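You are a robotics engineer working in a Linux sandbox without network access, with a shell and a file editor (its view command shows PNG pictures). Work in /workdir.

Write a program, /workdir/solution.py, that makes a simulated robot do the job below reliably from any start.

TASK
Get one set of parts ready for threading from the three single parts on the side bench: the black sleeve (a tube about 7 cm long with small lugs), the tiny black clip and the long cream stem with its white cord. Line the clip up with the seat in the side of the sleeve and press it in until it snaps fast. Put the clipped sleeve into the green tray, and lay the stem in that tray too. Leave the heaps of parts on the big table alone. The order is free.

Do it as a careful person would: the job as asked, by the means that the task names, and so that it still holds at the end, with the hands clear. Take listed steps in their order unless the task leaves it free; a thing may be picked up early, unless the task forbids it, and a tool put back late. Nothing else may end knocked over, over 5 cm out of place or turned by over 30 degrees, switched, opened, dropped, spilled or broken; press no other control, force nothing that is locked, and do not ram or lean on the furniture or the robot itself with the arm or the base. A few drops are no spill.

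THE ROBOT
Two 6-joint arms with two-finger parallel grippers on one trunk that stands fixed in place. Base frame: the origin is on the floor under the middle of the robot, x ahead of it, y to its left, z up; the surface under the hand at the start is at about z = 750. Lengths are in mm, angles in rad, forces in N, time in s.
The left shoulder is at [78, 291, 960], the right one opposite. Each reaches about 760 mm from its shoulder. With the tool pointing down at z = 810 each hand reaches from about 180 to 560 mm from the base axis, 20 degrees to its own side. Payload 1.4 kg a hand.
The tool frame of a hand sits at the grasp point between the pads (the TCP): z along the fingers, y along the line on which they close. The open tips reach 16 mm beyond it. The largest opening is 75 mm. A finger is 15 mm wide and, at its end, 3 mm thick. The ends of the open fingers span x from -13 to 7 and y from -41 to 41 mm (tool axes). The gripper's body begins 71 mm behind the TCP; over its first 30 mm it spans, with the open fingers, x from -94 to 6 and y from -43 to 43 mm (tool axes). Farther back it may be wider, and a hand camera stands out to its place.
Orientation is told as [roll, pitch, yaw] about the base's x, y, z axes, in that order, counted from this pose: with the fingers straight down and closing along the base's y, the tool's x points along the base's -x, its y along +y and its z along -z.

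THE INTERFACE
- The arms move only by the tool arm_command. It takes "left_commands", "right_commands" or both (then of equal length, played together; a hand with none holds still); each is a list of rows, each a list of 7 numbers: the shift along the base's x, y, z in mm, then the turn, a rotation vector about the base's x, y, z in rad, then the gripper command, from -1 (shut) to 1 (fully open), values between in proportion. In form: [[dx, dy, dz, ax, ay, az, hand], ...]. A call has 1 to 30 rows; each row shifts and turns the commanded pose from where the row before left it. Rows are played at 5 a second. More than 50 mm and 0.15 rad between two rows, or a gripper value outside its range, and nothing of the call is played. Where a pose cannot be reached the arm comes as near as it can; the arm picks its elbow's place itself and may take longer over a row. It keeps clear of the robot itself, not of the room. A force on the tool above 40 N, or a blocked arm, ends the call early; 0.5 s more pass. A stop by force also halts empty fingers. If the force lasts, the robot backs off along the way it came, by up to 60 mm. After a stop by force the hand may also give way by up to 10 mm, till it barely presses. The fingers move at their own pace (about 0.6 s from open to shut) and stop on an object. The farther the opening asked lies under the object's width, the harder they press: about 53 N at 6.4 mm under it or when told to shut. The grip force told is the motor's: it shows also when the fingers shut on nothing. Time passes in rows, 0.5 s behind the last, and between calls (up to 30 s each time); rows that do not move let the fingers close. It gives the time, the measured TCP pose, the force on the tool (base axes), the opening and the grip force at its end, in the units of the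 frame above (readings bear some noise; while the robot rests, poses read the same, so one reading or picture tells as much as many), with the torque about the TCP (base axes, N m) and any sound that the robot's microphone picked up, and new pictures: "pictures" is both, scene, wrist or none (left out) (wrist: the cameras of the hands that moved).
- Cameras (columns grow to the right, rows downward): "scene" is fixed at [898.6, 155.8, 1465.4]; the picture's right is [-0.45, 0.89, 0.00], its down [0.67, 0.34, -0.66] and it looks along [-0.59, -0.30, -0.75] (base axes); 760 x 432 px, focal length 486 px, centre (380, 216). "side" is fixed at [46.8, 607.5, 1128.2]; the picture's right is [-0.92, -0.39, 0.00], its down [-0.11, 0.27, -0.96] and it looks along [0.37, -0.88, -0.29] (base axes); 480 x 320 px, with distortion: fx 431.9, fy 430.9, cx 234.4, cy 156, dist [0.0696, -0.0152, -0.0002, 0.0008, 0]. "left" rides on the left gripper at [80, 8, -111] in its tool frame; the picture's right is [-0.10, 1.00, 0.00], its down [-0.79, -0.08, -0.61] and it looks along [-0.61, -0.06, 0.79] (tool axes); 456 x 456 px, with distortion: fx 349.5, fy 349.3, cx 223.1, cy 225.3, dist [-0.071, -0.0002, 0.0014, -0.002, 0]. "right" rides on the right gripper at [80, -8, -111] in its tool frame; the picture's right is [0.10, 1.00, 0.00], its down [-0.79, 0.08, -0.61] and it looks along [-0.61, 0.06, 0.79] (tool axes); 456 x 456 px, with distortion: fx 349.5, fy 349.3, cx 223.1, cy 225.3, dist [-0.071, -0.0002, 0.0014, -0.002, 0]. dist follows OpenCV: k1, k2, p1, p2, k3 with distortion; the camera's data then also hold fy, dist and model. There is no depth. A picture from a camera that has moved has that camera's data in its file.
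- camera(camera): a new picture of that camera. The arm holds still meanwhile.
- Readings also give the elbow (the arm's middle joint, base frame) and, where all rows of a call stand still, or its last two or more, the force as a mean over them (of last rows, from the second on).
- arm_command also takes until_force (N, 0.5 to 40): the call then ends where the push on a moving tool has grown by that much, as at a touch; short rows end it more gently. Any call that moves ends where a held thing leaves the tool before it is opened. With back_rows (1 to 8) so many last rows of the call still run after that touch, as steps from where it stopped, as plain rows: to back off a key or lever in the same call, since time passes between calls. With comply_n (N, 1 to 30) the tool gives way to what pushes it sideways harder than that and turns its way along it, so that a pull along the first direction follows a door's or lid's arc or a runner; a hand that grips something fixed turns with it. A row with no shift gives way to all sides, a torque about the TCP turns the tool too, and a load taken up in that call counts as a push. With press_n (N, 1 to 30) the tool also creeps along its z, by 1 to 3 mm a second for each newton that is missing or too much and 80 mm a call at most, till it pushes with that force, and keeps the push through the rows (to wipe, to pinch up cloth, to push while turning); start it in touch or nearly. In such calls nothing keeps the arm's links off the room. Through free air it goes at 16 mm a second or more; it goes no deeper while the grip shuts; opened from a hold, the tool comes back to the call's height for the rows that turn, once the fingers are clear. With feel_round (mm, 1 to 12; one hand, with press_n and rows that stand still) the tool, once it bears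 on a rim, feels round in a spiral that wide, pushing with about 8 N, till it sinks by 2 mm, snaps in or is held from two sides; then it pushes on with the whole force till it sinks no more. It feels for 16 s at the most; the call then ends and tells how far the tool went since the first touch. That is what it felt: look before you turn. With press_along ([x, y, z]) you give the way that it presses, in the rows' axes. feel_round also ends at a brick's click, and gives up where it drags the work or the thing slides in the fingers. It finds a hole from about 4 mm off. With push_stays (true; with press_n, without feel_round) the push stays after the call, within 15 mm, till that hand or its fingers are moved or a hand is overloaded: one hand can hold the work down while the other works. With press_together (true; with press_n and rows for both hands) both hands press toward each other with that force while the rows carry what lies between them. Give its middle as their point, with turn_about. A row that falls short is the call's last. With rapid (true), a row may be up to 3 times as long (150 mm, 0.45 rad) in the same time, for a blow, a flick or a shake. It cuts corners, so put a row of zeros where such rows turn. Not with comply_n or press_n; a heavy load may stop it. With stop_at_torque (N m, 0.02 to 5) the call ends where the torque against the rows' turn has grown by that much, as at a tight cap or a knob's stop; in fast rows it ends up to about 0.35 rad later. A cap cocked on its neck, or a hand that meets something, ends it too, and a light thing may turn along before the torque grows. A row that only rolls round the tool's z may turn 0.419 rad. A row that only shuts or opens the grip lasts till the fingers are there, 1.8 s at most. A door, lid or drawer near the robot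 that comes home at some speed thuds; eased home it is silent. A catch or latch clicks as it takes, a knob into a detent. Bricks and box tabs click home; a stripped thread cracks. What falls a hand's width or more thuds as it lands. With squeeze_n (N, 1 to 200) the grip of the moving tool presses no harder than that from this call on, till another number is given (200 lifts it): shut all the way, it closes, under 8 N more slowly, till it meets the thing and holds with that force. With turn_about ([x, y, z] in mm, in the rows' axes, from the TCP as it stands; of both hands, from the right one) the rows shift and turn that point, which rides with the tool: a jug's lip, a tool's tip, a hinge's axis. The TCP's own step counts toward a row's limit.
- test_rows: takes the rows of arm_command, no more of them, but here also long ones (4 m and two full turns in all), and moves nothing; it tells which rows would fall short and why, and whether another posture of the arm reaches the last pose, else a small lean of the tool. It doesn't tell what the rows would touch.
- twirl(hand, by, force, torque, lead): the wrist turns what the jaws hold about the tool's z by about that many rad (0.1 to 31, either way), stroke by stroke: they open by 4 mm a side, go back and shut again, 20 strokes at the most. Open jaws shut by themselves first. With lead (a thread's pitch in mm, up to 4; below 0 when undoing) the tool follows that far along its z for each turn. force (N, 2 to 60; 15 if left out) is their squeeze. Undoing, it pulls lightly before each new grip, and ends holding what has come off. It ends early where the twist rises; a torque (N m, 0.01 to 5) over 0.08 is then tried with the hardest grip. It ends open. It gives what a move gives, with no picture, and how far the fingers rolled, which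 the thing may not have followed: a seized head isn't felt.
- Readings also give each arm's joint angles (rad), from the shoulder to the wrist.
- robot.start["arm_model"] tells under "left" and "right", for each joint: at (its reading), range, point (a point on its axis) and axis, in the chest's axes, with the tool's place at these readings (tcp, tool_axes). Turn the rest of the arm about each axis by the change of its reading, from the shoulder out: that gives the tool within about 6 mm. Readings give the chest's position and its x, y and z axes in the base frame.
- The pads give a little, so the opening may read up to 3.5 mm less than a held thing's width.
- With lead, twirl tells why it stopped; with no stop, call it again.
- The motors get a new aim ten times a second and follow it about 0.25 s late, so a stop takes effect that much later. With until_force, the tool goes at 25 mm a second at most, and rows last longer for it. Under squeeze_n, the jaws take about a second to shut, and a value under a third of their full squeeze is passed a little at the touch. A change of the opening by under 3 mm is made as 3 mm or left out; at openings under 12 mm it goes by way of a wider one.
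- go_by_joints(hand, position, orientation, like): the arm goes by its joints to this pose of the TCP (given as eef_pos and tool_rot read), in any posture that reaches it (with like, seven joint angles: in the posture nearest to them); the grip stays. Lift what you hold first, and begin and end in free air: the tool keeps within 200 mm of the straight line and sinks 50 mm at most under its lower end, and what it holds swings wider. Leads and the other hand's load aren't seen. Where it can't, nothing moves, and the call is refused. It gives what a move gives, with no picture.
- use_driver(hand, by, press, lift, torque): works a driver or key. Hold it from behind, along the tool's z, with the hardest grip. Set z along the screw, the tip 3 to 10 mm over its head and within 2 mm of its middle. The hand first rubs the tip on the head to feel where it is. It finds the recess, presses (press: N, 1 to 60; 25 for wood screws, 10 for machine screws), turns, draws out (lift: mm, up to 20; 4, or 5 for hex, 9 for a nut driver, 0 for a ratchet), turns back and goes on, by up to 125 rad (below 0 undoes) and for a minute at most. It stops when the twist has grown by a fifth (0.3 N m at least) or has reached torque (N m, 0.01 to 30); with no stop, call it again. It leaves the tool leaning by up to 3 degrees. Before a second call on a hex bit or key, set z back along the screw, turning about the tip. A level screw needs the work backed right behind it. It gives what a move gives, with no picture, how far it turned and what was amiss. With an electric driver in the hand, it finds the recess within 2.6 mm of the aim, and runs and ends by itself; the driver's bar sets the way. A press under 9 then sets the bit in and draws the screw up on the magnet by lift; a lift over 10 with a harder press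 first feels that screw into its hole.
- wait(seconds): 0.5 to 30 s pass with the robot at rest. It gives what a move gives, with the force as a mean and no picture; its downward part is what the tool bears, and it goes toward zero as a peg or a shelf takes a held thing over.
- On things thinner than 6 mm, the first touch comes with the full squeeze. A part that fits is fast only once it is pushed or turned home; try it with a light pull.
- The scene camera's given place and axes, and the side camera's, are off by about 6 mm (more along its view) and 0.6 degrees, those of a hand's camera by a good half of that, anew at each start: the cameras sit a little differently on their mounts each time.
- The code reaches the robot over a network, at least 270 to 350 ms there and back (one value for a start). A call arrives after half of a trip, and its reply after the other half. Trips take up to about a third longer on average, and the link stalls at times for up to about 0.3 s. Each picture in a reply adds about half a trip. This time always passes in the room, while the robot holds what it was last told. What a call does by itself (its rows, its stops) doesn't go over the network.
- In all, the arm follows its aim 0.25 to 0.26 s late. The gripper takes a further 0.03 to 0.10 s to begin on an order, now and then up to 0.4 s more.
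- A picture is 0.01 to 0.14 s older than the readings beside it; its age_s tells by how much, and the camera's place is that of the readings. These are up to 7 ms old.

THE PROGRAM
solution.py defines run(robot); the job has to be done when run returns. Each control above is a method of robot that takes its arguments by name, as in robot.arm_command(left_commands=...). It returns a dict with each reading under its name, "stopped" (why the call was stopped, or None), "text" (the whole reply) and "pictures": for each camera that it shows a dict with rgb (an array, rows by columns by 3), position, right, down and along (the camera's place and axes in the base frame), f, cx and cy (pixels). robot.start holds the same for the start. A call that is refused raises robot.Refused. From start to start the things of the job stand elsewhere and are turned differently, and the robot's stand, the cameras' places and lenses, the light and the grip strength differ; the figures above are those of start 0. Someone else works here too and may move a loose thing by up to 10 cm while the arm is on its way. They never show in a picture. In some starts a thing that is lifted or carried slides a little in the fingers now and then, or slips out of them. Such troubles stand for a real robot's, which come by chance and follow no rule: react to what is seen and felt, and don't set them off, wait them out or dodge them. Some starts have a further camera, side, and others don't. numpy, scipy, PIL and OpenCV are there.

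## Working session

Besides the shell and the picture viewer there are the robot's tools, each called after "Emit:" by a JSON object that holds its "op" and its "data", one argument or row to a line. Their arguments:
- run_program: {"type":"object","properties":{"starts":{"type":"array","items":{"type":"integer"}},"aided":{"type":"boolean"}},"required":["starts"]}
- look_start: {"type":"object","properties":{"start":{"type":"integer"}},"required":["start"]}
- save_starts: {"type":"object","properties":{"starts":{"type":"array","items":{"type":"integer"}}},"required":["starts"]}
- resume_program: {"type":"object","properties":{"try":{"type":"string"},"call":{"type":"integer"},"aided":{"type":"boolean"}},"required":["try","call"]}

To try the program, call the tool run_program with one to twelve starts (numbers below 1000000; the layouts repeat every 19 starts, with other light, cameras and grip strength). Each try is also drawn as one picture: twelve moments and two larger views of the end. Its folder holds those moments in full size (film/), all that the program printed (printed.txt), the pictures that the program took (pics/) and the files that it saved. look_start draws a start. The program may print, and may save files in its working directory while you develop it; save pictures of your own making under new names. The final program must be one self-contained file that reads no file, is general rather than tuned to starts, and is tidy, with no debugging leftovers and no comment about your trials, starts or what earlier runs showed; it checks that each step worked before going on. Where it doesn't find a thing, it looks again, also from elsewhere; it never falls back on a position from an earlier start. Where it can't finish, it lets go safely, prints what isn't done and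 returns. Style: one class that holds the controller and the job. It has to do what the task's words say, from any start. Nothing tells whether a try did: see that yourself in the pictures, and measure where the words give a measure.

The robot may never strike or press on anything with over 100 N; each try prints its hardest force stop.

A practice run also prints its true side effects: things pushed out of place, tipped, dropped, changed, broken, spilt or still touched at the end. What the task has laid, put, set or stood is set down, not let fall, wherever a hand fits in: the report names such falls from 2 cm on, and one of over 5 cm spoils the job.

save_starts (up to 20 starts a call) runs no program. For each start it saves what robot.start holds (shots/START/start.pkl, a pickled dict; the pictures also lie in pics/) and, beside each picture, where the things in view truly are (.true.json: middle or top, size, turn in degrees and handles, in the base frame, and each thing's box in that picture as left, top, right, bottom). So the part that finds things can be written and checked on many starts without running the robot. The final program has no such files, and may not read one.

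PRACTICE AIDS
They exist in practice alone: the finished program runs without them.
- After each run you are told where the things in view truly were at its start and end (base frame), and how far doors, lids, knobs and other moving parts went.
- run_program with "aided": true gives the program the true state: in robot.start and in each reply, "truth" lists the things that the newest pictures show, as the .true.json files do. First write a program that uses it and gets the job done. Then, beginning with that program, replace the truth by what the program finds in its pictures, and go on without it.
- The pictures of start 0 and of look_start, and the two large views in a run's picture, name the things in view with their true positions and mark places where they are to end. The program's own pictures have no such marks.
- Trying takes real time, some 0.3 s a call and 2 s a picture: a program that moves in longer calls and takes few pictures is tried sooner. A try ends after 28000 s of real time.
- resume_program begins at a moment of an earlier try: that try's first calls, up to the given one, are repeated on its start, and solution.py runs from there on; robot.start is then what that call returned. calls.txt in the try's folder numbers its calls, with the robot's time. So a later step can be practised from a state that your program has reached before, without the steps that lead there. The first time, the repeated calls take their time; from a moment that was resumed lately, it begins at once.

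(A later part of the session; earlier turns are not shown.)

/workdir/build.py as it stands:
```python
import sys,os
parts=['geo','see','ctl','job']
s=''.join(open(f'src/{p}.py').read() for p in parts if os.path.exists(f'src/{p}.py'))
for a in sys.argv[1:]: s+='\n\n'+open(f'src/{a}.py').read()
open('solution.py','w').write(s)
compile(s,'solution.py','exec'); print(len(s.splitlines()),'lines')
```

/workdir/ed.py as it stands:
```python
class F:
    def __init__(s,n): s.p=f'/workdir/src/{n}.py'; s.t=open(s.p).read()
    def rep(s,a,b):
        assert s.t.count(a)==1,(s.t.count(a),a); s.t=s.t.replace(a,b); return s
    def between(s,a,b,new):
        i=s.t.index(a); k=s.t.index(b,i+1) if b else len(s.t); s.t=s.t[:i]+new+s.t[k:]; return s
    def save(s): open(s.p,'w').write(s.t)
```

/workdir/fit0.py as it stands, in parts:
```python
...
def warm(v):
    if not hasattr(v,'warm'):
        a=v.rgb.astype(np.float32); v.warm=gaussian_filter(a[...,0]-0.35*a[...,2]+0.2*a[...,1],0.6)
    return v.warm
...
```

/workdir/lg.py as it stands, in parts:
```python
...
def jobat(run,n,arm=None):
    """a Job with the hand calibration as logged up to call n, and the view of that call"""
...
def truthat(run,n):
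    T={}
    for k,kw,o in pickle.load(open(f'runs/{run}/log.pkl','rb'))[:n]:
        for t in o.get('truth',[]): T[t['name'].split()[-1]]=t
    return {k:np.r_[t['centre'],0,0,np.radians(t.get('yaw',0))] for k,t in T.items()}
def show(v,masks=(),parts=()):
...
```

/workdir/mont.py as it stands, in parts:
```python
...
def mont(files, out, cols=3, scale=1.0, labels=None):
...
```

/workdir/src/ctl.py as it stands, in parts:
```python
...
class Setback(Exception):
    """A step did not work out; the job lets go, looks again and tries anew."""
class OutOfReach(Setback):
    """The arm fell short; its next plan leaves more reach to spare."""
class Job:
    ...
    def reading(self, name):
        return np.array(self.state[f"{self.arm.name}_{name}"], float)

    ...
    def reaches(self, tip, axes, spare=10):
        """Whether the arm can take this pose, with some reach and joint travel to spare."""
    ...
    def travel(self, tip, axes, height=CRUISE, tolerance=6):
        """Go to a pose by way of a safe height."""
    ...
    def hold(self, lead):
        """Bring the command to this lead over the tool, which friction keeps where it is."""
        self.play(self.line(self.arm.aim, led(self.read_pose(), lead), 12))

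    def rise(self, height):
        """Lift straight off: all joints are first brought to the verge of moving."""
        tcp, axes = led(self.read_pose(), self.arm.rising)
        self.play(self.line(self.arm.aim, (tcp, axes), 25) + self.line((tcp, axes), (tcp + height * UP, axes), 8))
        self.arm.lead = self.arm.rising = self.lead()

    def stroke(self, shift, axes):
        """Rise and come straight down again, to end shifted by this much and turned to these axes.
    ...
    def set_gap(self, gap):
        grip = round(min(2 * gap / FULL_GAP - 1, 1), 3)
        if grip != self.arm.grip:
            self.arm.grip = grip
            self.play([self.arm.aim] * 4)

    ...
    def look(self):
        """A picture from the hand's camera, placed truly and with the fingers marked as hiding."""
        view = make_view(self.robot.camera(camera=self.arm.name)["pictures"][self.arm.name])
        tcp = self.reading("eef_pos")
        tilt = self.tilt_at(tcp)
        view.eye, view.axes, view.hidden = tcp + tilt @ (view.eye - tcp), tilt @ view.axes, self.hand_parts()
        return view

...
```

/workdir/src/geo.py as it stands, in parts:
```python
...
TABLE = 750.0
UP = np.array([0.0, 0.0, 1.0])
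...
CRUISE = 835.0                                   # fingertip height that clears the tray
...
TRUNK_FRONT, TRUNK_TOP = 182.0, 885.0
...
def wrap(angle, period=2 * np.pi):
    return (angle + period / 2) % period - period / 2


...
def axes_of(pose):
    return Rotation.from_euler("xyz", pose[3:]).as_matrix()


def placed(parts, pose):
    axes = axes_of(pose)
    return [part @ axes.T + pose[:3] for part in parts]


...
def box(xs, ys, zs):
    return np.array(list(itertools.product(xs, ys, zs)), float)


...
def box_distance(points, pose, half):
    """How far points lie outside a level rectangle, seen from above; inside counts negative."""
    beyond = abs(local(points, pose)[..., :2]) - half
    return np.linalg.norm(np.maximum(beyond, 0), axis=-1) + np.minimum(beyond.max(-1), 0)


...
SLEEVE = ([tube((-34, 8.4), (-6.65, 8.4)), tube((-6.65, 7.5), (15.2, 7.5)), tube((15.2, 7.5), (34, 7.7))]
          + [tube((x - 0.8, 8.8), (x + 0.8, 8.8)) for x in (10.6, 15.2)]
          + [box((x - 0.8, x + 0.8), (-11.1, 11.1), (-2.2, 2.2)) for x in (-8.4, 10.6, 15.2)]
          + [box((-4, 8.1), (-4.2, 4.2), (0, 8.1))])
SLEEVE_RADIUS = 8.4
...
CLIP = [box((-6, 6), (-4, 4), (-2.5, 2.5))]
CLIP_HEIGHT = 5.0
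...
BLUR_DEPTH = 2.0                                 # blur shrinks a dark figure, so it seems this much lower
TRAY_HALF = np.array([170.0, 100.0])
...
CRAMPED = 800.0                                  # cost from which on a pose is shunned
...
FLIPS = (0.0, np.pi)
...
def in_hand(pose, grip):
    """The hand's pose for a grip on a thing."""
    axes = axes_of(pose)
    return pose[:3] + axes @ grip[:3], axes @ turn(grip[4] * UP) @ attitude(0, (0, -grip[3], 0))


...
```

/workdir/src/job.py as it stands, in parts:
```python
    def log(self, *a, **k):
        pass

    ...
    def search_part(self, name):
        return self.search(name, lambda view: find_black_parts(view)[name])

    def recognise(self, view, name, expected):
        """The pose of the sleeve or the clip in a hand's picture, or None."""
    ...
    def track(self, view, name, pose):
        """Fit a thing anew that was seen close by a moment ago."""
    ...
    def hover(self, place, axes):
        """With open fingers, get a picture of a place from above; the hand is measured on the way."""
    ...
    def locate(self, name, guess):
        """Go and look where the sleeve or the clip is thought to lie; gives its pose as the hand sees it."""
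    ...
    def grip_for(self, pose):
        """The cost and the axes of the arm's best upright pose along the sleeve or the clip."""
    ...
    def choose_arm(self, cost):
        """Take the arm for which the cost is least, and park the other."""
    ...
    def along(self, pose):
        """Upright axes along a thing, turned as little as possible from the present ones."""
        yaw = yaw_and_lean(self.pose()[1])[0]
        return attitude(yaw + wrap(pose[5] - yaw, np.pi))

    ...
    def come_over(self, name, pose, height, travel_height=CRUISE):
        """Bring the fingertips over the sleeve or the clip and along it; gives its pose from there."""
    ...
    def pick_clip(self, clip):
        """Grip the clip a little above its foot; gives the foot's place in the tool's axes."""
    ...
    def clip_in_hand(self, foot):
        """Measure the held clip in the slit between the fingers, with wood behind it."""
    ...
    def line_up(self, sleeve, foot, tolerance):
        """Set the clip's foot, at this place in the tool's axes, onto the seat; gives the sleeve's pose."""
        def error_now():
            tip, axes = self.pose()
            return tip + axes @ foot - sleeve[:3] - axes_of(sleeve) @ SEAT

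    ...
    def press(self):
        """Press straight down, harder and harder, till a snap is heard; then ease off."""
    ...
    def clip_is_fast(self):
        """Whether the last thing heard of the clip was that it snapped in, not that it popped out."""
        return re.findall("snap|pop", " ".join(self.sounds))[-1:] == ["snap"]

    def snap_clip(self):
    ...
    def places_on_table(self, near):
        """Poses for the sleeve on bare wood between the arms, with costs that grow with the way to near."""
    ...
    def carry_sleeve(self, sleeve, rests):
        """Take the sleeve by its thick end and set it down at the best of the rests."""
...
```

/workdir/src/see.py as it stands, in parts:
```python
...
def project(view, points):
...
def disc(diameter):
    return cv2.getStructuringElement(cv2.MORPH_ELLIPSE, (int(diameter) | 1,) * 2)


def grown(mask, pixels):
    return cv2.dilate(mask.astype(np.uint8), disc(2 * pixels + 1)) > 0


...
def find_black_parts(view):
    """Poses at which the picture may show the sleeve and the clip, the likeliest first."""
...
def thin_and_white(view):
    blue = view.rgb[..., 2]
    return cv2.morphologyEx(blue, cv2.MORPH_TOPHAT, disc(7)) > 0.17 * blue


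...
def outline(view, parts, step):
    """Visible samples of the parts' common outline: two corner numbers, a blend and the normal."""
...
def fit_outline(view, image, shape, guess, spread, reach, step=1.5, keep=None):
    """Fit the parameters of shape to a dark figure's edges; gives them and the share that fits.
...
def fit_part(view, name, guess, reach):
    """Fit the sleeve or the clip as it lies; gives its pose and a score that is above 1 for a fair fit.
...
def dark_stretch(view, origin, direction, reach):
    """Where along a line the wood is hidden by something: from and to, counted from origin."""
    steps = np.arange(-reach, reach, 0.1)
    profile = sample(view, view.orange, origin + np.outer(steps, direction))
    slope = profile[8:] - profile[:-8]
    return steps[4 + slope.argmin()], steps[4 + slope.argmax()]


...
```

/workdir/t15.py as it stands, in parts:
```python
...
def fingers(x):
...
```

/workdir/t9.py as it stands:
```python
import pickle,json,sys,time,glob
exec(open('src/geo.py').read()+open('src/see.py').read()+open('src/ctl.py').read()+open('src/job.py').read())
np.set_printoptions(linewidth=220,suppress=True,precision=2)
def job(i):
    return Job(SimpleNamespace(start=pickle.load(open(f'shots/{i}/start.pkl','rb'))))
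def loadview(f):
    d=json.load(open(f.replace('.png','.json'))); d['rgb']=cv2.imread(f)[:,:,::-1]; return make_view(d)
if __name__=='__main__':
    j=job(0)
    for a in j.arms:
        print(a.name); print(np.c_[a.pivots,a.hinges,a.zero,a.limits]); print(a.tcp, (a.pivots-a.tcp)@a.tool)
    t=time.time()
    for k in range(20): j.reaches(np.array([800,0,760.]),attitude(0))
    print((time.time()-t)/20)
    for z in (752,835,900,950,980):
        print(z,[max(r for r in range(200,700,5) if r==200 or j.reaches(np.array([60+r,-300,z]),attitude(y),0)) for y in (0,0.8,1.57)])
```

```bash
cd /workdir && cat mont.py; cat > t19.py <<'EOF'
from lg import *
import re,sys
ims=[];L=[]
def drawfit(view,parts):
    a,b,bl,n=outline(view,parts,2.5); C=np.vstack(parts); P=project(view,C[a]*(1-bl)+C[b]*bl)
    c=project(view,C).mean(0); w=int(max(45,abs(project(view,C)-c).max()+15)); x0,y0=int(max(c[0]-w,0)),int(max(c[1]-w,0))
    im=(255*(view.rgb/255)**0.6).astype(np.uint8)[y0:y0+2*w,x0:x0+2*w,::-1]
    s=400/(2*w); im=cv2.resize(im,None,fx=s,fy=s,interpolation=cv2.INTER_CUBIC)
    for p in P: cv2.circle(im,tuple(((p-(x0,y0)+0.5)*s-0.5).round().astype(int).tolist()),1,(0,255,0),-1)
    return im
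if __name__=='__main__':
  for run,n in (('042_start102',176),('043_start120',136),('041_start101',225),('042_start6',142),('042_start5',205),('043_start120',242)):
    j,v=jobat(run,n); T=truthat(run,n)['sleeve']
    gs=find_black_parts(v)['sleeve']
    g=gs[0].copy(); g[5]=T[5]+wrap(g[5]-T[5],np.pi)
    a,sa=fit_part(v,'sleeve',g,16)
    ims+=[drawfit(v,placed(SLEEVE,g)),drawfit(v,placed(SLEEVE,a))]; L+=[f'{run} guess',f'{sa:.2f} z{a[2]:.0f}']
  mont(ims,'v/a.png',4,0.8,L)
EOF
python3 t19.py
```

```text
import cv2, numpy as np, sys
def mont(files, out, cols=3, scale=1.0, labels=None):
    ims=[cv2.imread(f) if isinstance(f,str) else f for f in files]
    ims=[cv2.resize(i,None,fx=scale,fy=scale,interpolation=cv2.INTER_CUBIC if scale>1 else cv2.INTER_AREA) for i in ims]
    h=max(i.shape[0] for i in ims); w=max(i.shape[1] for i in ims)
    rows=(len(ims)+cols-1)//cols
    M=np.zeros((rows*h,cols*w,3),np.uint8)
    for k,i in enumerate(ims):
        i=i.copy()
        if labels: cv2.putText(i,str(labels[k]),(3,14),0,0.5,(0,255,255),1)
        M[(k//cols)*h:(k//cols)*h+i.shape[0],(k%cols)*w:(k%cols)*w+i.shape[1]]=i
    cv2.imwrite(out,M)
def crop(f,cx,cy,w,h,s=6,gam=0.5):
    i=cv2.imread(f) if isinstance(f,str) else f
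    i=cv2.copyMakeBorder(i,300,300,300,300,cv2.BORDER_CONSTANT)
    cx=int(round(cx))+300;cy=int(round(cy))+300
    c=i[cy-h//2:cy+h//2,cx-w//2:cx+w//2]
    c=(255*(c/255.)**gam).astype(np.uint8)
    return cv2.resize(c,None,fx=s,fy=s,interpolation=cv2.INTER_CUBIC)
```

View /workdir/v/a.png

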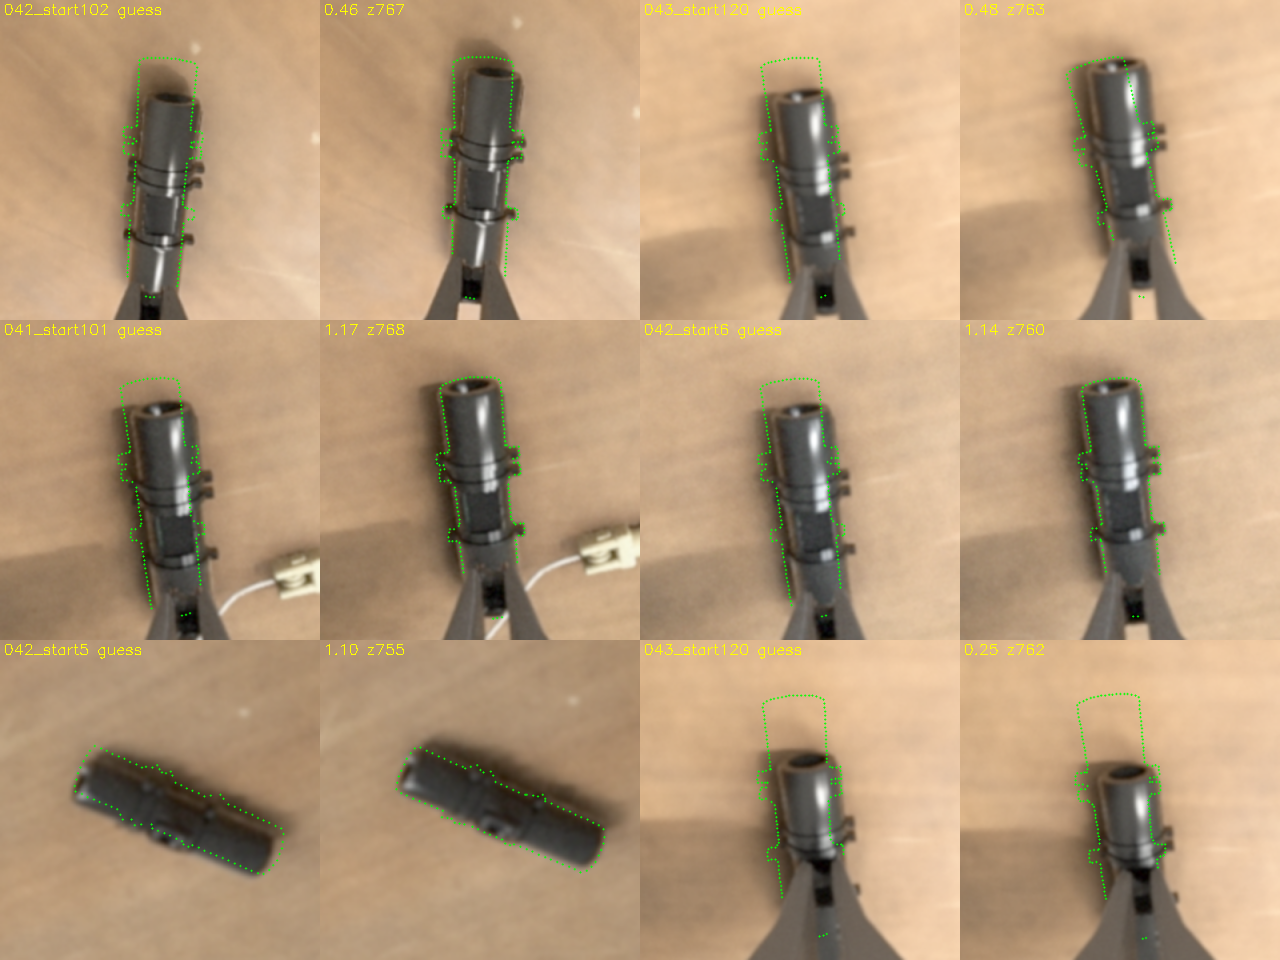

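```bash
cd /workdir && cat > t20.py <<'EOF'
import glob,re,numpy as np
out=[]
for d in sorted(glob.glob('runs/04[123]_start*')):
    seq=[];seqs=[]
    for l in open(d+'/more.txt'):
        m=re.match(r'\[(\d+)\] (\w) seat (\w+) \[([^\]]*)\] (\S+) \[([^\]]*)\] (\S+)',l)
        if m: seq.append((m[3]=='True',float(m[7]),float(m[5])))
        elif ' track ' not in l and seq: seqs.append(seq); seq=[]
    print(d[5:],' | '.join(' '.join(f"{f:.0f}{'T' if t else ''}" for t,f,z in s) for s in seqs))
EOF
python3 t20.py
cat > t21.py <<'EOF'
from lg import *
import re,sys
def best(v,g):
    fits=[fit_part(v,'sleeve',g+np.r_[axes_of(g)@(x,y,0),0,0,0],16) for x,y in ((0,0),(0,-3),(0,3))]
    p,s=max(fits,key=lambda f:f[1])
    return p,s
for d in sorted(sum((glob.glob(f'runs/{r}_start*') for r in sys.argv[1:]),[])):
    run=d[5:]
    for l in open(d+'/more.txt'):
        m=re.match(r'\[(\d+)\] (\w) recognise sleeve \[([^\]]*)\] \[([^\]]*)\] (\S+)',l)
        if not m or float(m[5])<1: continue
        n=int(m[1]); j,v=jobat(run,n); T=truthat(run,n)['sleeve']
        if j.reading('finger_gap')>30 and float(m[5])>1.4: continue
        p=np.r_[np.array(m[3].split(),float),np.radians(np.array(m[4].split(),float))]
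        gs=sorted(find_black_parts(v)['sleeve'],key=lambda g:np.linalg.norm(g[:2]-p[:2]))
        g=gs[0].copy(); g[5]=T[5]+wrap(g[5]-T[5],np.pi)
        t0=time.time()
        (a,sa),(b,sb)=[best(v,g+(0,0,0,0,0,t)) for t in (0,np.pi)]
        print(run,n,m[2],'gap',j.reading('finger_gap').round(),f'{sa:.2f} {sb:.2f} ratio {sa/max(sb,.01):.2f} z {a[2]:.1f} {b[2]:.1f} t{time.time()-t0:.2f}','<<<' if sa<1.15*sb else '')
EOF
python3 t21.py 041 042 043 | awk '$9<1.45'
```

```text
041_start10 2 1 1 2 4T | 3 2 1 4T
041_start100 2 2 3T | 1 2 3T 3T
041_start101 1 1 1 4T | 2 2 3T
041_start12 2 2 2T | 1 2 2 2 3T 4T
041_start134 2 2 3 4T 4T 3T 5T | 2 2 3T
041_start143 2 2 1 3T | 1 2 3T
041_start16 1 1 3T | 2 2 2 3T
041_start17 1 2 3T | 1 1 3T
041_start3 1 2 4T | 2 3 2T
041_start5 2 1 3T | 1 2 1 2 3T
041_start6 1 2 4T | 2 1 4T
041_start9 2 1 4T | 2 2 5T
042_start101 2 1 4T | 1 1 4T 3T
042_start102 0 1 2T | 2 2 3T
042_start103 1 2 2 1T | 2 1 2 3T
042_start104 2 2 3T | 3 2 5T 4T
042_start105 2 1 1 4T | 1 3 2 4T
042_start106 2 2 2T | 1 2 2 2T
042_start107 2 1 2T | 1 1 2 2 3T
042_start108 1 1 3T | 2 3 3T
042_start109 1 2 4T | 2 1 1 2T 2T
042_start110 2 3 2T | 2 1 2 3T
042_start5 2 2 3T | 2 2 3T
042_start6 2 2 4T | 2 2 3T
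043_start108 2 2 1 4T 4T | 3 2 2T
043_start111 1 2 4T | 2 2 1 2T
043_start112 4 2 3T | 2 2 3T
043_start113 2 2 3T | 1 1 4T 3T
043_start114 2 2 1 3T | 2 1 2T
043_start115 2 0 1 3T | 2 2 3T
043_start116 1 2 2T | 1 2 0 2T
043_start117 1 2 2T | 1 2 2 4T
043_start118 2 1 2T | 1 2 2T 3T 4T
043_start119 2 2 2T 5T | 2 3 3T
043_start120 2 4 4 6 8 9 11 12 12 13 15 16 17 18 20 21 | 2 1 5T 4T | 3 2 0 3T
043_start121 1 2 4T | 1 2 3T
041_start101 195 l gap 75.0 1.35 1.03 ratio 1.32 z 764.7 758.6 t0.41 
041_start101 225 l gap 6.0 1.17 1.08 ratio 1.09 z 768.3 760.8 t0.44 <<<
041_start16 126 r gap 6.0 1.42 1.03 ratio 1.37 z 760.5 755.3 t0.44 
041_start5 185 r gap 74.0 1.17 0.96 ratio 1.22 z 756.6 756.9 t0.41 
041_start5 193 r gap 74.0 1.10 0.93 ratio 1.18 z 755.7 757.0 t0.41 
041_start5 201 r gap 74.0 1.06 0.89 ratio 1.19 z 756.0 757.3 t0.42 
041_start5 209 r gap 74.0 1.13 0.86 ratio 1.31 z 756.2 757.0 t0.41 
041_start5 217 r gap 74.0 1.10 0.92 ratio 1.19 z 755.8 757.1 t0.43 
041_start5 225 r gap 74.0 1.16 0.92 ratio 1.26 z 756.1 756.7 t0.40 
041_start5 233 r gap 74.0 1.06 0.90 ratio 1.17 z 755.9 757.0 t0.46 
041_start5 241 r gap 74.0 1.17 0.94 ratio 1.25 z 755.9 757.0 t0.42 
041_start6 200 l gap 75.0 1.35 0.97 ratio 1.39 z 758.1 758.7 t0.43 
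041_start6 228 l gap 6.0 1.17 1.06 ratio 1.11 z 760.1 752.4 t0.45 <<<
041_start9 127 r gap 6.0 1.39 1.11 ratio 1.25 z 753.7 749.0 t0.45 
042_start101 142 l gap 6.0 1.20 1.06 ratio 1.14 z 768.0 760.3 t0.45 <<<
042_start103 141 l gap 6.0 1.44 1.07 ratio 1.35 z 758.1 758.2 t0.47 
042_start104 127 r gap 6.0 1.49 1.14 ratio 1.30 z 761.4 753.4 t0.48 
042_start5 199 r gap 75.0 1.18 0.96 ratio 1.23 z 755.2 756.2 t0.44 
042_start5 205 r gap 75.0 1.10 1.03 ratio 1.07 z 754.8 755.3 t0.44 <<<
042_start6 113 l gap 75.0 1.36 0.96 ratio 1.41 z 757.2 758.1 t0.44 
042_start6 142 l gap 6.0 1.17 1.06 ratio 1.11 z 760.0 752.9 t0.47 <<<
043_start111 160 r gap 6.0 1.25 0.99 ratio 1.26 z 764.5 757.4 t0.46 
043_start120 136 l gap 6.0 1.23 1.18 ratio 1.05 z 758.1 750.8 t0.51 <<<
043_start120 233 l gap 6.0 1.18 1.04 ratio 1.13 z 758.0 752.5 t0.48 <<<
```

```bash
cd /workdir && for k in "track sleeve" "track clip" "recognise clip" "recognise sleeve"; do echo "== $k"; grep -H "$k" runs/04[0123]_start*/more.txt | awk '{print $NF, $1}' | sed 's/runs.//; s/.more.txt//' | sort -n | head -24 | tr '\n' ';'; echo; done; sed -n '/\[171\]/,/\[225\]/p' runs/043_start112/more.txt | cut -c1-200
```

```text
== track sleeve
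0.49 043_start112:[193];0.51 043_start112:[206];1.06 043_start120:[236];1.08 043_start120:[239];1.09 041_start101:[231];1.10 043_start120:[255];1.12 043_start120:[151];1.13 043_start120:[181];1.13 043_start120:[242];1.13 043_start120:[261];1.14 043_start120:[139];1.14 043_start120:[258];1.15 042_start101:[167];1.15 043_start111:[163];1.15 043_start120:[142];1.15 043_start120:[163];1.15 043_start120:[166];1.15 043_start120:[178];1.16 041_start6:[244];1.16 042_start101:[164];1.16 043_start111:[166];1.16 043_start120:[157];1.16 043_start120:[172];1.16 043_start120:[245];
== track clip
1.27 043_start115:[129];1.36 041_start12:[134];1.45 042_start107:[127];1.47 042_start110:[134];1.51 042_start101:[132];1.52 041_start3:[124];1.54 041_start100:[168];1.56 041_start101:[218];1.60 042_start108:[249];1.60 043_start117:[138];1.61 042_start107:[133];1.65 043_start114:[115];1.66 043_start114:[118];1.67 042_start109:[142];1.68 041_start100:[171];1.69 041_start3:[127];1.70 041_start101:[215];1.71 043_start108:[128];1.73 042_start101:[129];1.74 041_start6:[221];1.74 043_start117:[141];1.76 043_start111:[147];1.77 041_start10:[107];1.77 042_start104:[121];
== recognise clip
0.13 041_start100:[105];2.18 041_start3:[114];2.24 043_start120:[207];2.26 042_start110:[123];2.28 041_start10:[88];2.30 041_start6:[202];2.32 041_start10:[85];2.47 041_start100:[158];2.48 041_start17:[105];2.48 041_start6:[206];2.50 041_start16:[105];2.50 043_start120:[211];2.51 042_start105:[129];2.51 043_start119:[100];2.53 043_start120:[109];2.56 042_start104:[102];2.57 043_start115:[115];2.60 041_start17:[109];2.62 043_start121:[106];2.63 041_start101:[198];2.63 041_start12:[120];2.63 043_start111:[130];2.64 042_start6:[115];2.65 043_start121:[102];
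== recognise sleeve
0.90 042_start102:[176];1.06 041_start5:[201];1.06 041_start5:[233];1.08 041_start5:[217];1.10 042_start5:[205];1.11 041_start5:[193];1.13 041_start5:[209];1.14 042_start6:[142];1.16 041_start5:[185];1.16 041_start5:[225];1.17 041_start101:[225];1.17 041_start5:[241];1.17 041_start6:[228];1.17 043_start120:[233];1.18 042_start101:[142];1.18 042_start5:[199];1.18 043_start120:[136];1.23 041_start101:[300];1.26 043_start111:[160];1.30 041_start101:[195];1.35 041_start12:[141];1.36 041_start6:[200];1.36 042_start6:[113];1.39 041_start3:[108];
[171] l recognise sleeve [323.3 -86.6 757.7] [ 0.4  0.  16.3] 1.69
[171] l sleeve plan [-26.4   0.   -6.    0.3   0. ] [562.   95.3 760.9   0.    0.    0. ]
[177] l track sleeve [323.8 -87.2 760.1] [-0.5  0.  15.7] 1.64
  [180] left hand out of reach, approached as far as the arm can: row 3 (row 3: the arm would meet the robot's body; short by 5.0 mm and 0.0 rad)
[180] SETBACK the left arm fell short
[184] r search tray 0 [639.5 117.5 750.1   0.    0.    0. ]
[184] r left the sleeve is not in the tray
[185] r search sleeve 0 [333.6 -97.6 758.4   0.    0.   -2.9]
[189] l recognise sleeve [313.6 -84.8 753.8] [ 1.2  0.  16.2] 1.64
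[189] l sleeve plan [-26.4   0.   -6.    0.2   0. ] [562.1  95.3 760.9  -0.3   0.    0. ]
[193] l track sleeve [313.6 -88.9 753.6] [ 1.1  0.  21.1] 0.49
[193] SETBACK the sleeve has gone from its place
[197] r search tray 0 [639.5 117.5 750.1   0.    0.    0. ]
[197] r left the sleeve is not in the tray
[198] r search sleeve 0 [333.8 -97.5 758.4   0.    0.   -2.9]
[202] l recognise sleeve [313.2 -84.9 753.6] [ 0.3  0.  16.3] 1.56
[202] l sleeve plan [-26.4   0.   -6.    0.2   0. ] [562.1  95.2 760.9  -0.3   0.    0. ]
[206] l track sleeve [313.8 -89.1 753.3] [ 0.2  0.  21.1] 0.51
[206] SETBACK the sleeve has gone from its place
[210] r search tray 0 [639.5 117.6 750.    0.    0.    0. ]
[210] r left the sleeve is not in the tray
[211] r search sleeve 0 [333.7 -97.5 758.4   0.    0.   -2.9]
[215] l recognise sleeve [313.  -84.9 753.8] [ 0.4  0.  16.3] 1.63
[215] l sleeve plan [-26.4   0.   -6.    0.2   0. ] [562.2  95.3 760.9  -0.3   0.    0. ]
[219] l track sleeve [324.  -86.9 759.6] [-0.7  0.  15.9] 1.64
[225] l clasp sleeve 18.4 [301.1 -95.7 751.4]
```

```bash
cd /workdir && grep -H "after open" runs/03[5-9]_start*/more.txt runs/04*_start*/more.txt | sed 's/runs.//; s/.more.txt:\[[0-9]*\]//; s/after open | true//' | cut -c1-60 | paste - - | column -t -s$'\t'; grep -h -A0 "push" runs/04[123]*/more.txt | awk '{print $4}' | sort -n | uniq -c
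```

```text
     71 
     36 6
     36 9
     34 12
      1 15bash: column: command not found
```

```bash
cd /workdir && grep -H "after open" runs/03[5-9]_start*/more.txt runs/04*_start*/more.txt | sed 's/runs.//; s/.more.txt:\[[0-9]*\]//; s/after open | true//; s/ S[0-9].*//' | paste - - - 
```

```text
035_start0 l  [ 2.8 -0.3 10. ] dy180 t0,0	035_start1 l  [ 2.  -0.4 10. ] dy180 t0,0	035_start11 r  [ 1.8 -0.9 10. ] dy180 t0,0
035_start15 l  [ 2.2  0.6 10. ] dy182 t0,0	035_start2 l  [ 2.2  0.3 10. ] dy181 t0,0	035_start8 l  [ 2.2 -0.5 10. ] dy1 t0,0
037_start10 r  [ 2.2  0.4 10. ] dy181 t0,0	037_start12 l  [ 2.  -0.1 10. ] dy182 t0,0	037_start13 l  [ 2. -0. 10.] dy183 t0,0
037_start14 l  [ 2.2 -0.6 10. ] dy180 t0,0	037_start16 r  [ 1.9 -0.6 10. ] dy0 t0,0	037_start17 r  [ 1.9 -0.4 10. ] dy183 t0,0
037_start18 l  [ 2.1  0.9 10. ] dy-1 t0,0	037_start4 l  [ 1.9 -0.5 10. ] dy180 t0,0	037_start6 l  [ 2.   0.2 10. ] dy-2 t0,0
037_start9 r  [ 2.2  0.1 10. ] dy1 t0,0	041_start10 r  [ 2.2  0.4 10. ] dy180 t0,0	041_start100 l  [ 2.2 -0.  10. ] dy180 t0,0
041_start101 l  [ 1.   0.1 10. ] dy-2 t0,0	041_start12 l  [ 2.  -0.2 10. ] dy180 t0,0	041_start134 r  [ 2.9  1.2 10. ] dy181 t0,0
041_start143 r  [ 1.4 -0.2 10. ] dy177 t0,0	041_start16 r  [ 2.2  0.3 10. ] dy2 t0,0	041_start17 r  [ 2.2  0.4 10. ] dy182 t0,0
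041_start3 l  [ 1.4  0.4 10. ] dy181 t0,0	041_start5 l  [ 2.2 -0.  10. ] dy180 t0,0	041_start6 l  [ 1.1 -0.8 10. ] dy1 t0,0
041_start9 r  [ 2.2  0.1 10. ] dy1 t0,0	042_start101 l  [ 2.   0.2 10. ] dy-2 t0,0	042_start102 r  [ 2.2 -0.4 10. ] dy0 t0,0
042_start103 l  [ 2.2 -0.6 10. ] dy0 t0,0	042_start104 r  [ 2.2  0.1 10. ] dy1 t0,0	042_start105 r  [ 1.4 -0.2 10. ] dy180 t0,0
042_start106 r  [ 2.2 -0.  10. ] dy180 t0,0	042_start107 l  [ 2.  -0.2 10. ] dy181 t0,0	042_start108 l  [ 2.1  0.8 10. ] dy180 t0,0
042_start109 l  [ 2.   0.4 10. ] dy179 t0,0	042_start110 l  [ 1.4 -0.1 10. ] dy180 t0,0	042_start5 l  [ 1.8 -0.9 10. ] dy181 t0,0
042_start6 l  [ 1.   0.1 10. ] dy-1 t0,0	043_start108 l  [ 2.  -0.2 10. ] dy180 t0,0	043_start111 r  [ 2.2  0.3 10. ] dy1 t0,0
043_start112 r  [ 2.2  0.4 10. ] dy179 t0,0	043_start113 l  [ 2.2 -0.6 10. ] dy1 t0,0	043_start114 l  [ 1.4 -0.1 10. ] dy180 t0,0
043_start115 l  [ 2.2  0.6 10. ] dy180 t0,0	043_start116 l  [ 2.2  0.3 10. ] dy180 t0,0	043_start117 l  [ 1.4  0.4 10. ] dy181 t0,0
043_start118 l  [ 2.2  0.4 10. ] dy180 t0,0	043_start119 l  [ 2.2 -0.1 10. ] dy180 t0,0	043_start120 l  [ 1.1  0.9 10. ] dy0 t0,0
043_start121 r  [ 1.4  0.2 10. ] dy-1 t0,0		
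```

```bash
cd /workdir && cat > /tmp/e.py <<'EOF'
import sys; sys.path.insert(0,'/workdir')
from ed import F
g=F('geo')
g.rep("TRUNK_FRONT, TRUNK_TOP = 182.0, 885.0","TRUNK_FRONT, TRUNK_TOP = 190.0, 885.0")
g.save()
s=F('see')
s.between("def fit_part(","def dark_stretch(",'''def fit_part(view, name, guess, reach):
    """Fit the sleeve or the clip as it lies; gives its pose and a score that is above 1 for a fair fit.

    White highlights on the sleeve are dimmed first. The clip is too small to tell its own height.
    """
    if name == "clip":
        pose, share = fit_outline(view, view.warm, lambda pose: placed(CLIP, pose), guess,
                                  (10, 10, 0, 0, 0, 0.2), reach)
        return pose, share / 0.22
    tint = view.warm[view.wood].sum() / max(view.orange[view.wood].sum(), 1)
    pose, share = fit_outline(view, np.minimum(view.warm, 1.3 * tint * view.orange), lambda pose: placed(SLEEVE, pose),
                              guess * (1, 1, 1, 0.6, 0, 1), (10, 10, 3, 0.05, 0, 0.2), reach)
    pose[:3] += (view.eye - pose[:3]) * BLUR_DEPTH / (view.eye[2] - pose[2])
    return pose, share / 0.48


def fit_any_way(view, name, guess):
    """Fits of the sleeve or the clip that begin from a rough guess, turned and shifted in several ways."""
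    if name == "clip":
        return [fit_part(view, name, guess + (0, 0, 0, 0, 0, yaw), 5) for yaw in np.arange(4) * np.pi / 4]
    return [fit_part(view, name, guess + np.r_[aside * axes_of(guess)[:, 1], 0, 0, flip], 16)
            for aside in (0, -3, 3) for flip in FLIPS]


''')
s.save()
j=F('job')
j.between("    def recognise(","    def track(",'''    def recognise(self, view, name, expected, trust=0.1):
        """The pose of the sleeve or the clip in a hand's picture; trust favours the expected way round."""
        guesses = sorted(find_black_parts(view)[name], key=lambda pose: np.linalg.norm(pose[:2] - expected[:2]))
        for guess in guesses[:3] + [expected]:
            pose, score = max(fit_any_way(view, name, guess),
                              key=lambda fit: fit[1] * (1 + trust * np.cos(fit[0][5] - expected[5])))
            self.log("recognise", name, pose=pose, score=score, view=view)
            if score > 1 and np.linalg.norm(pose[:2] - expected[:2]) < 150:
                return pose
        raise Setback(f"the {name} is not where it seemed to be")

''')
j.rep('''            pose = self.recognise(self.hover(guess, axes), name, guess)
            if pose is None:
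                raise Setback(f"the {name} is not where it seemed to be")
        return pose
''','''            return self.recognise(self.hover(guess, axes), name, guess, trust=0)
''')
j.between("    def come_over(","    def pick_clip(",'''    def come_over(self, name, pose, travel_height=CRUISE):
        """Bring the fingertips over the sleeve or the clip and along it; gives its pose from there.

        Shut fingers keep a little to the side, so that they hide nothing.
        """
        for _ in range(3):
            axes = self.grip_for(pose)[1]
            if axes is None:
                raise OutOfReach(f"the {name} is out of reach")
            above, aside = pose[:3] + 32 * UP - 8 * axes[:, 0], 22 * axes[:, 1] * (self.arm.grip == -1)
            tips = sorted((above + aside, above - aside), key=lambda tip: -box_distance(tip, self.tray, TRAY_HALF))
            self.travel(next((tip for tip in tips if self.reaches(tip, axes, 5)), above), axes, travel_height)
            expected, pose = pose, self.recognise(self.look(), name, pose)
            if np.linalg.norm(pose[:2] - expected[:2]) < 20 and abs(wrap(pose[5] - expected[5], np.pi)) < 0.3:
                return pose
        raise Setback(f"the {name} does not stay in its place")

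''')
j.rep('''        """Grip the clip a little above its foot; gives the foot's place in the tool's axes."""
        clip = self.come_over("clip", clip, 32)''','''        """Grip the clip a little above its foot; gives how far that stands out of the fingers."""
        clip = self.come_over("clip", clip)''')
j.rep('''        self.rise(25)
        return self.clip_in_hand(foot)
''','''        self.rise(25)
        return foot
''')
j.rep('''        """Measure the held clip in the slit between the fingers, with wood behind it."""''',
'''        """The place of the held clip's foot in the tool's axes, seen in the slit between the fingers."""''')
j.rep('''        shift, height, touching = 9 * UP - error_now(), 5.5, False
        for count in range(16):
            self.stroke(shift, self.along(sleeve))
''','''        shift, height, touching, pushes = 9 * UP - error_now(), 5.5, False, []
        for count in range(16):
            self.stroke(shift, self.along(sleeve))
            pushes.append(self.reading("force")[2])
            if pushes[-1] > np.median(pushes[:3]) + 7:
                break
''')
j.between("    def snap_clip(","    def places_on_table(",'''    def snap_clip(self):
        """Lay the clip on the seat and press it in. A clip that lies there from before is pressed again."""
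        sleeve = self.search_part("sleeve")
        try:
            clip = self.search_part("clip")
        except Setback:
            if not self.clip_was_seated:
                raise
            return self.press_again(sleeve)
        if all(self.grip_for(sleeve)[0] > CRAMPED or np.isinf(self.grip_for(clip)[0]) for self.arm in self.arms):
            return self.carry_sleeve(sleeve, self.places_on_table(clip))
        self.choose_arm(lambda: max(self.grip_for(sleeve)[0], self.grip_for(clip)[0]))
        sleeve, clip = self.locate("sleeve", sleeve), self.locate("clip", clip)
        if np.isinf(self.grip_for(sleeve)[0]):
            raise OutOfReach("the sleeve is out of reach")
        foot = self.pick_clip(clip)
        self.clip_in_hand(foot)
        sleeve = self.come_over("sleeve", sleeve, TABLE + 35)
        sleeve = self.line_up(sleeve, self.clip_in_hand(foot), (1.0, 1.0))
        self.hold((self.arm.lead + self.arm.rising) / 2)
        self.clip_was_seated = True
        self.set_gap(25)
        self.rise(12)
        self.log("after", "open")
        self.press_clip(sleeve)

    def press_clip(self, sleeve):
        """Press on the clip that lies on the seat, with the tips of the shut fingers."""
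        self.set_gap(0)
        for _ in range(2):
            sleeve = self.line_up(sleeve, np.array([0, 0, CLIP_HEIGHT]), (1.5, 0.9))
            self.press()
            self.log("after", "press")
            if self.clip_is_fast():
                return
        raise Setback("the clip did not snap")

    def press_again(self, sleeve):
        self.choose_arm(lambda: self.grip_for(sleeve)[0])
        self.press_clip(self.come_over("sleeve", self.locate("sleeve", sleeve)))

''')
j.rep('''        free, around = ~grown(~self.view.green, 2), box(range(-40, 41, 5), range(-20, 21, 5), (-SLEEVE_RADIUS,))
''','''        free = ~grown(~self.view.green | thin_and_white(self.view), 2)
        around = box(range(-40, 41, 5), range(-20, 21, 5), (-SLEEVE_RADIUS,))
''')
j.rep('''        tip, axes = in_hand(self.track(self.look(), "sleeve", sleeve) * (1, 1, 1, 0, 0, 1), grip)
''','''        seen = self.recognise(self.look(), "sleeve", sleeve)
        if np.linalg.norm(seen[:2] - sleeve[:2]) > 25 or abs(wrap(seen[5] - sleeve[5])) > 0.3:
            raise Setback("the sleeve has gone from its place")
        tip, axes = in_hand(seen * (1, 1, 1, 0, 0, 1), grip)
''')
j.save()
c=F('ctl')
c.rep("        self.stem_in_tray = None\n","        self.stem_in_tray = None\n        self.clip_was_seated = False\n")
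c.save()
EOF
python3 /tmp/e.py && python3 build.py dev x6 && cat > t22.py <<'EOF'
from lg import *
import re,sys
ims=[];L=[]
for d in sorted(glob.glob('runs/043_start*')):
    run=d[5:]
    n=[int(re.match(r'\[(\d+)\]',l)[1]) for l in open(d+'/more.txt') if 'search sleeve' in l][-1]
    j,v=jobat(run,n)
    free=~grown(~v.green|thin_and_white(v),2)
    r,c=np.nonzero(cv2.morphologyEx(v.green.astype(np.uint8),cv2.MORPH_OPEN,disc(7))); x,y=int(c.mean()),int(r.mean())
    im=show(v); im[free]=(im[free]*0.5+np.array([120,0,0])).astype(np.uint8)
    ims.append(cv2.copyMakeBorder(im,200,200,200,200,0)[y+85:y+315,x+60:x+340]); L.append(run)
mont(ims,'v/a.png',4,1.1,L)
EOF
python3 t22.py
```

```text
1486 lines
```

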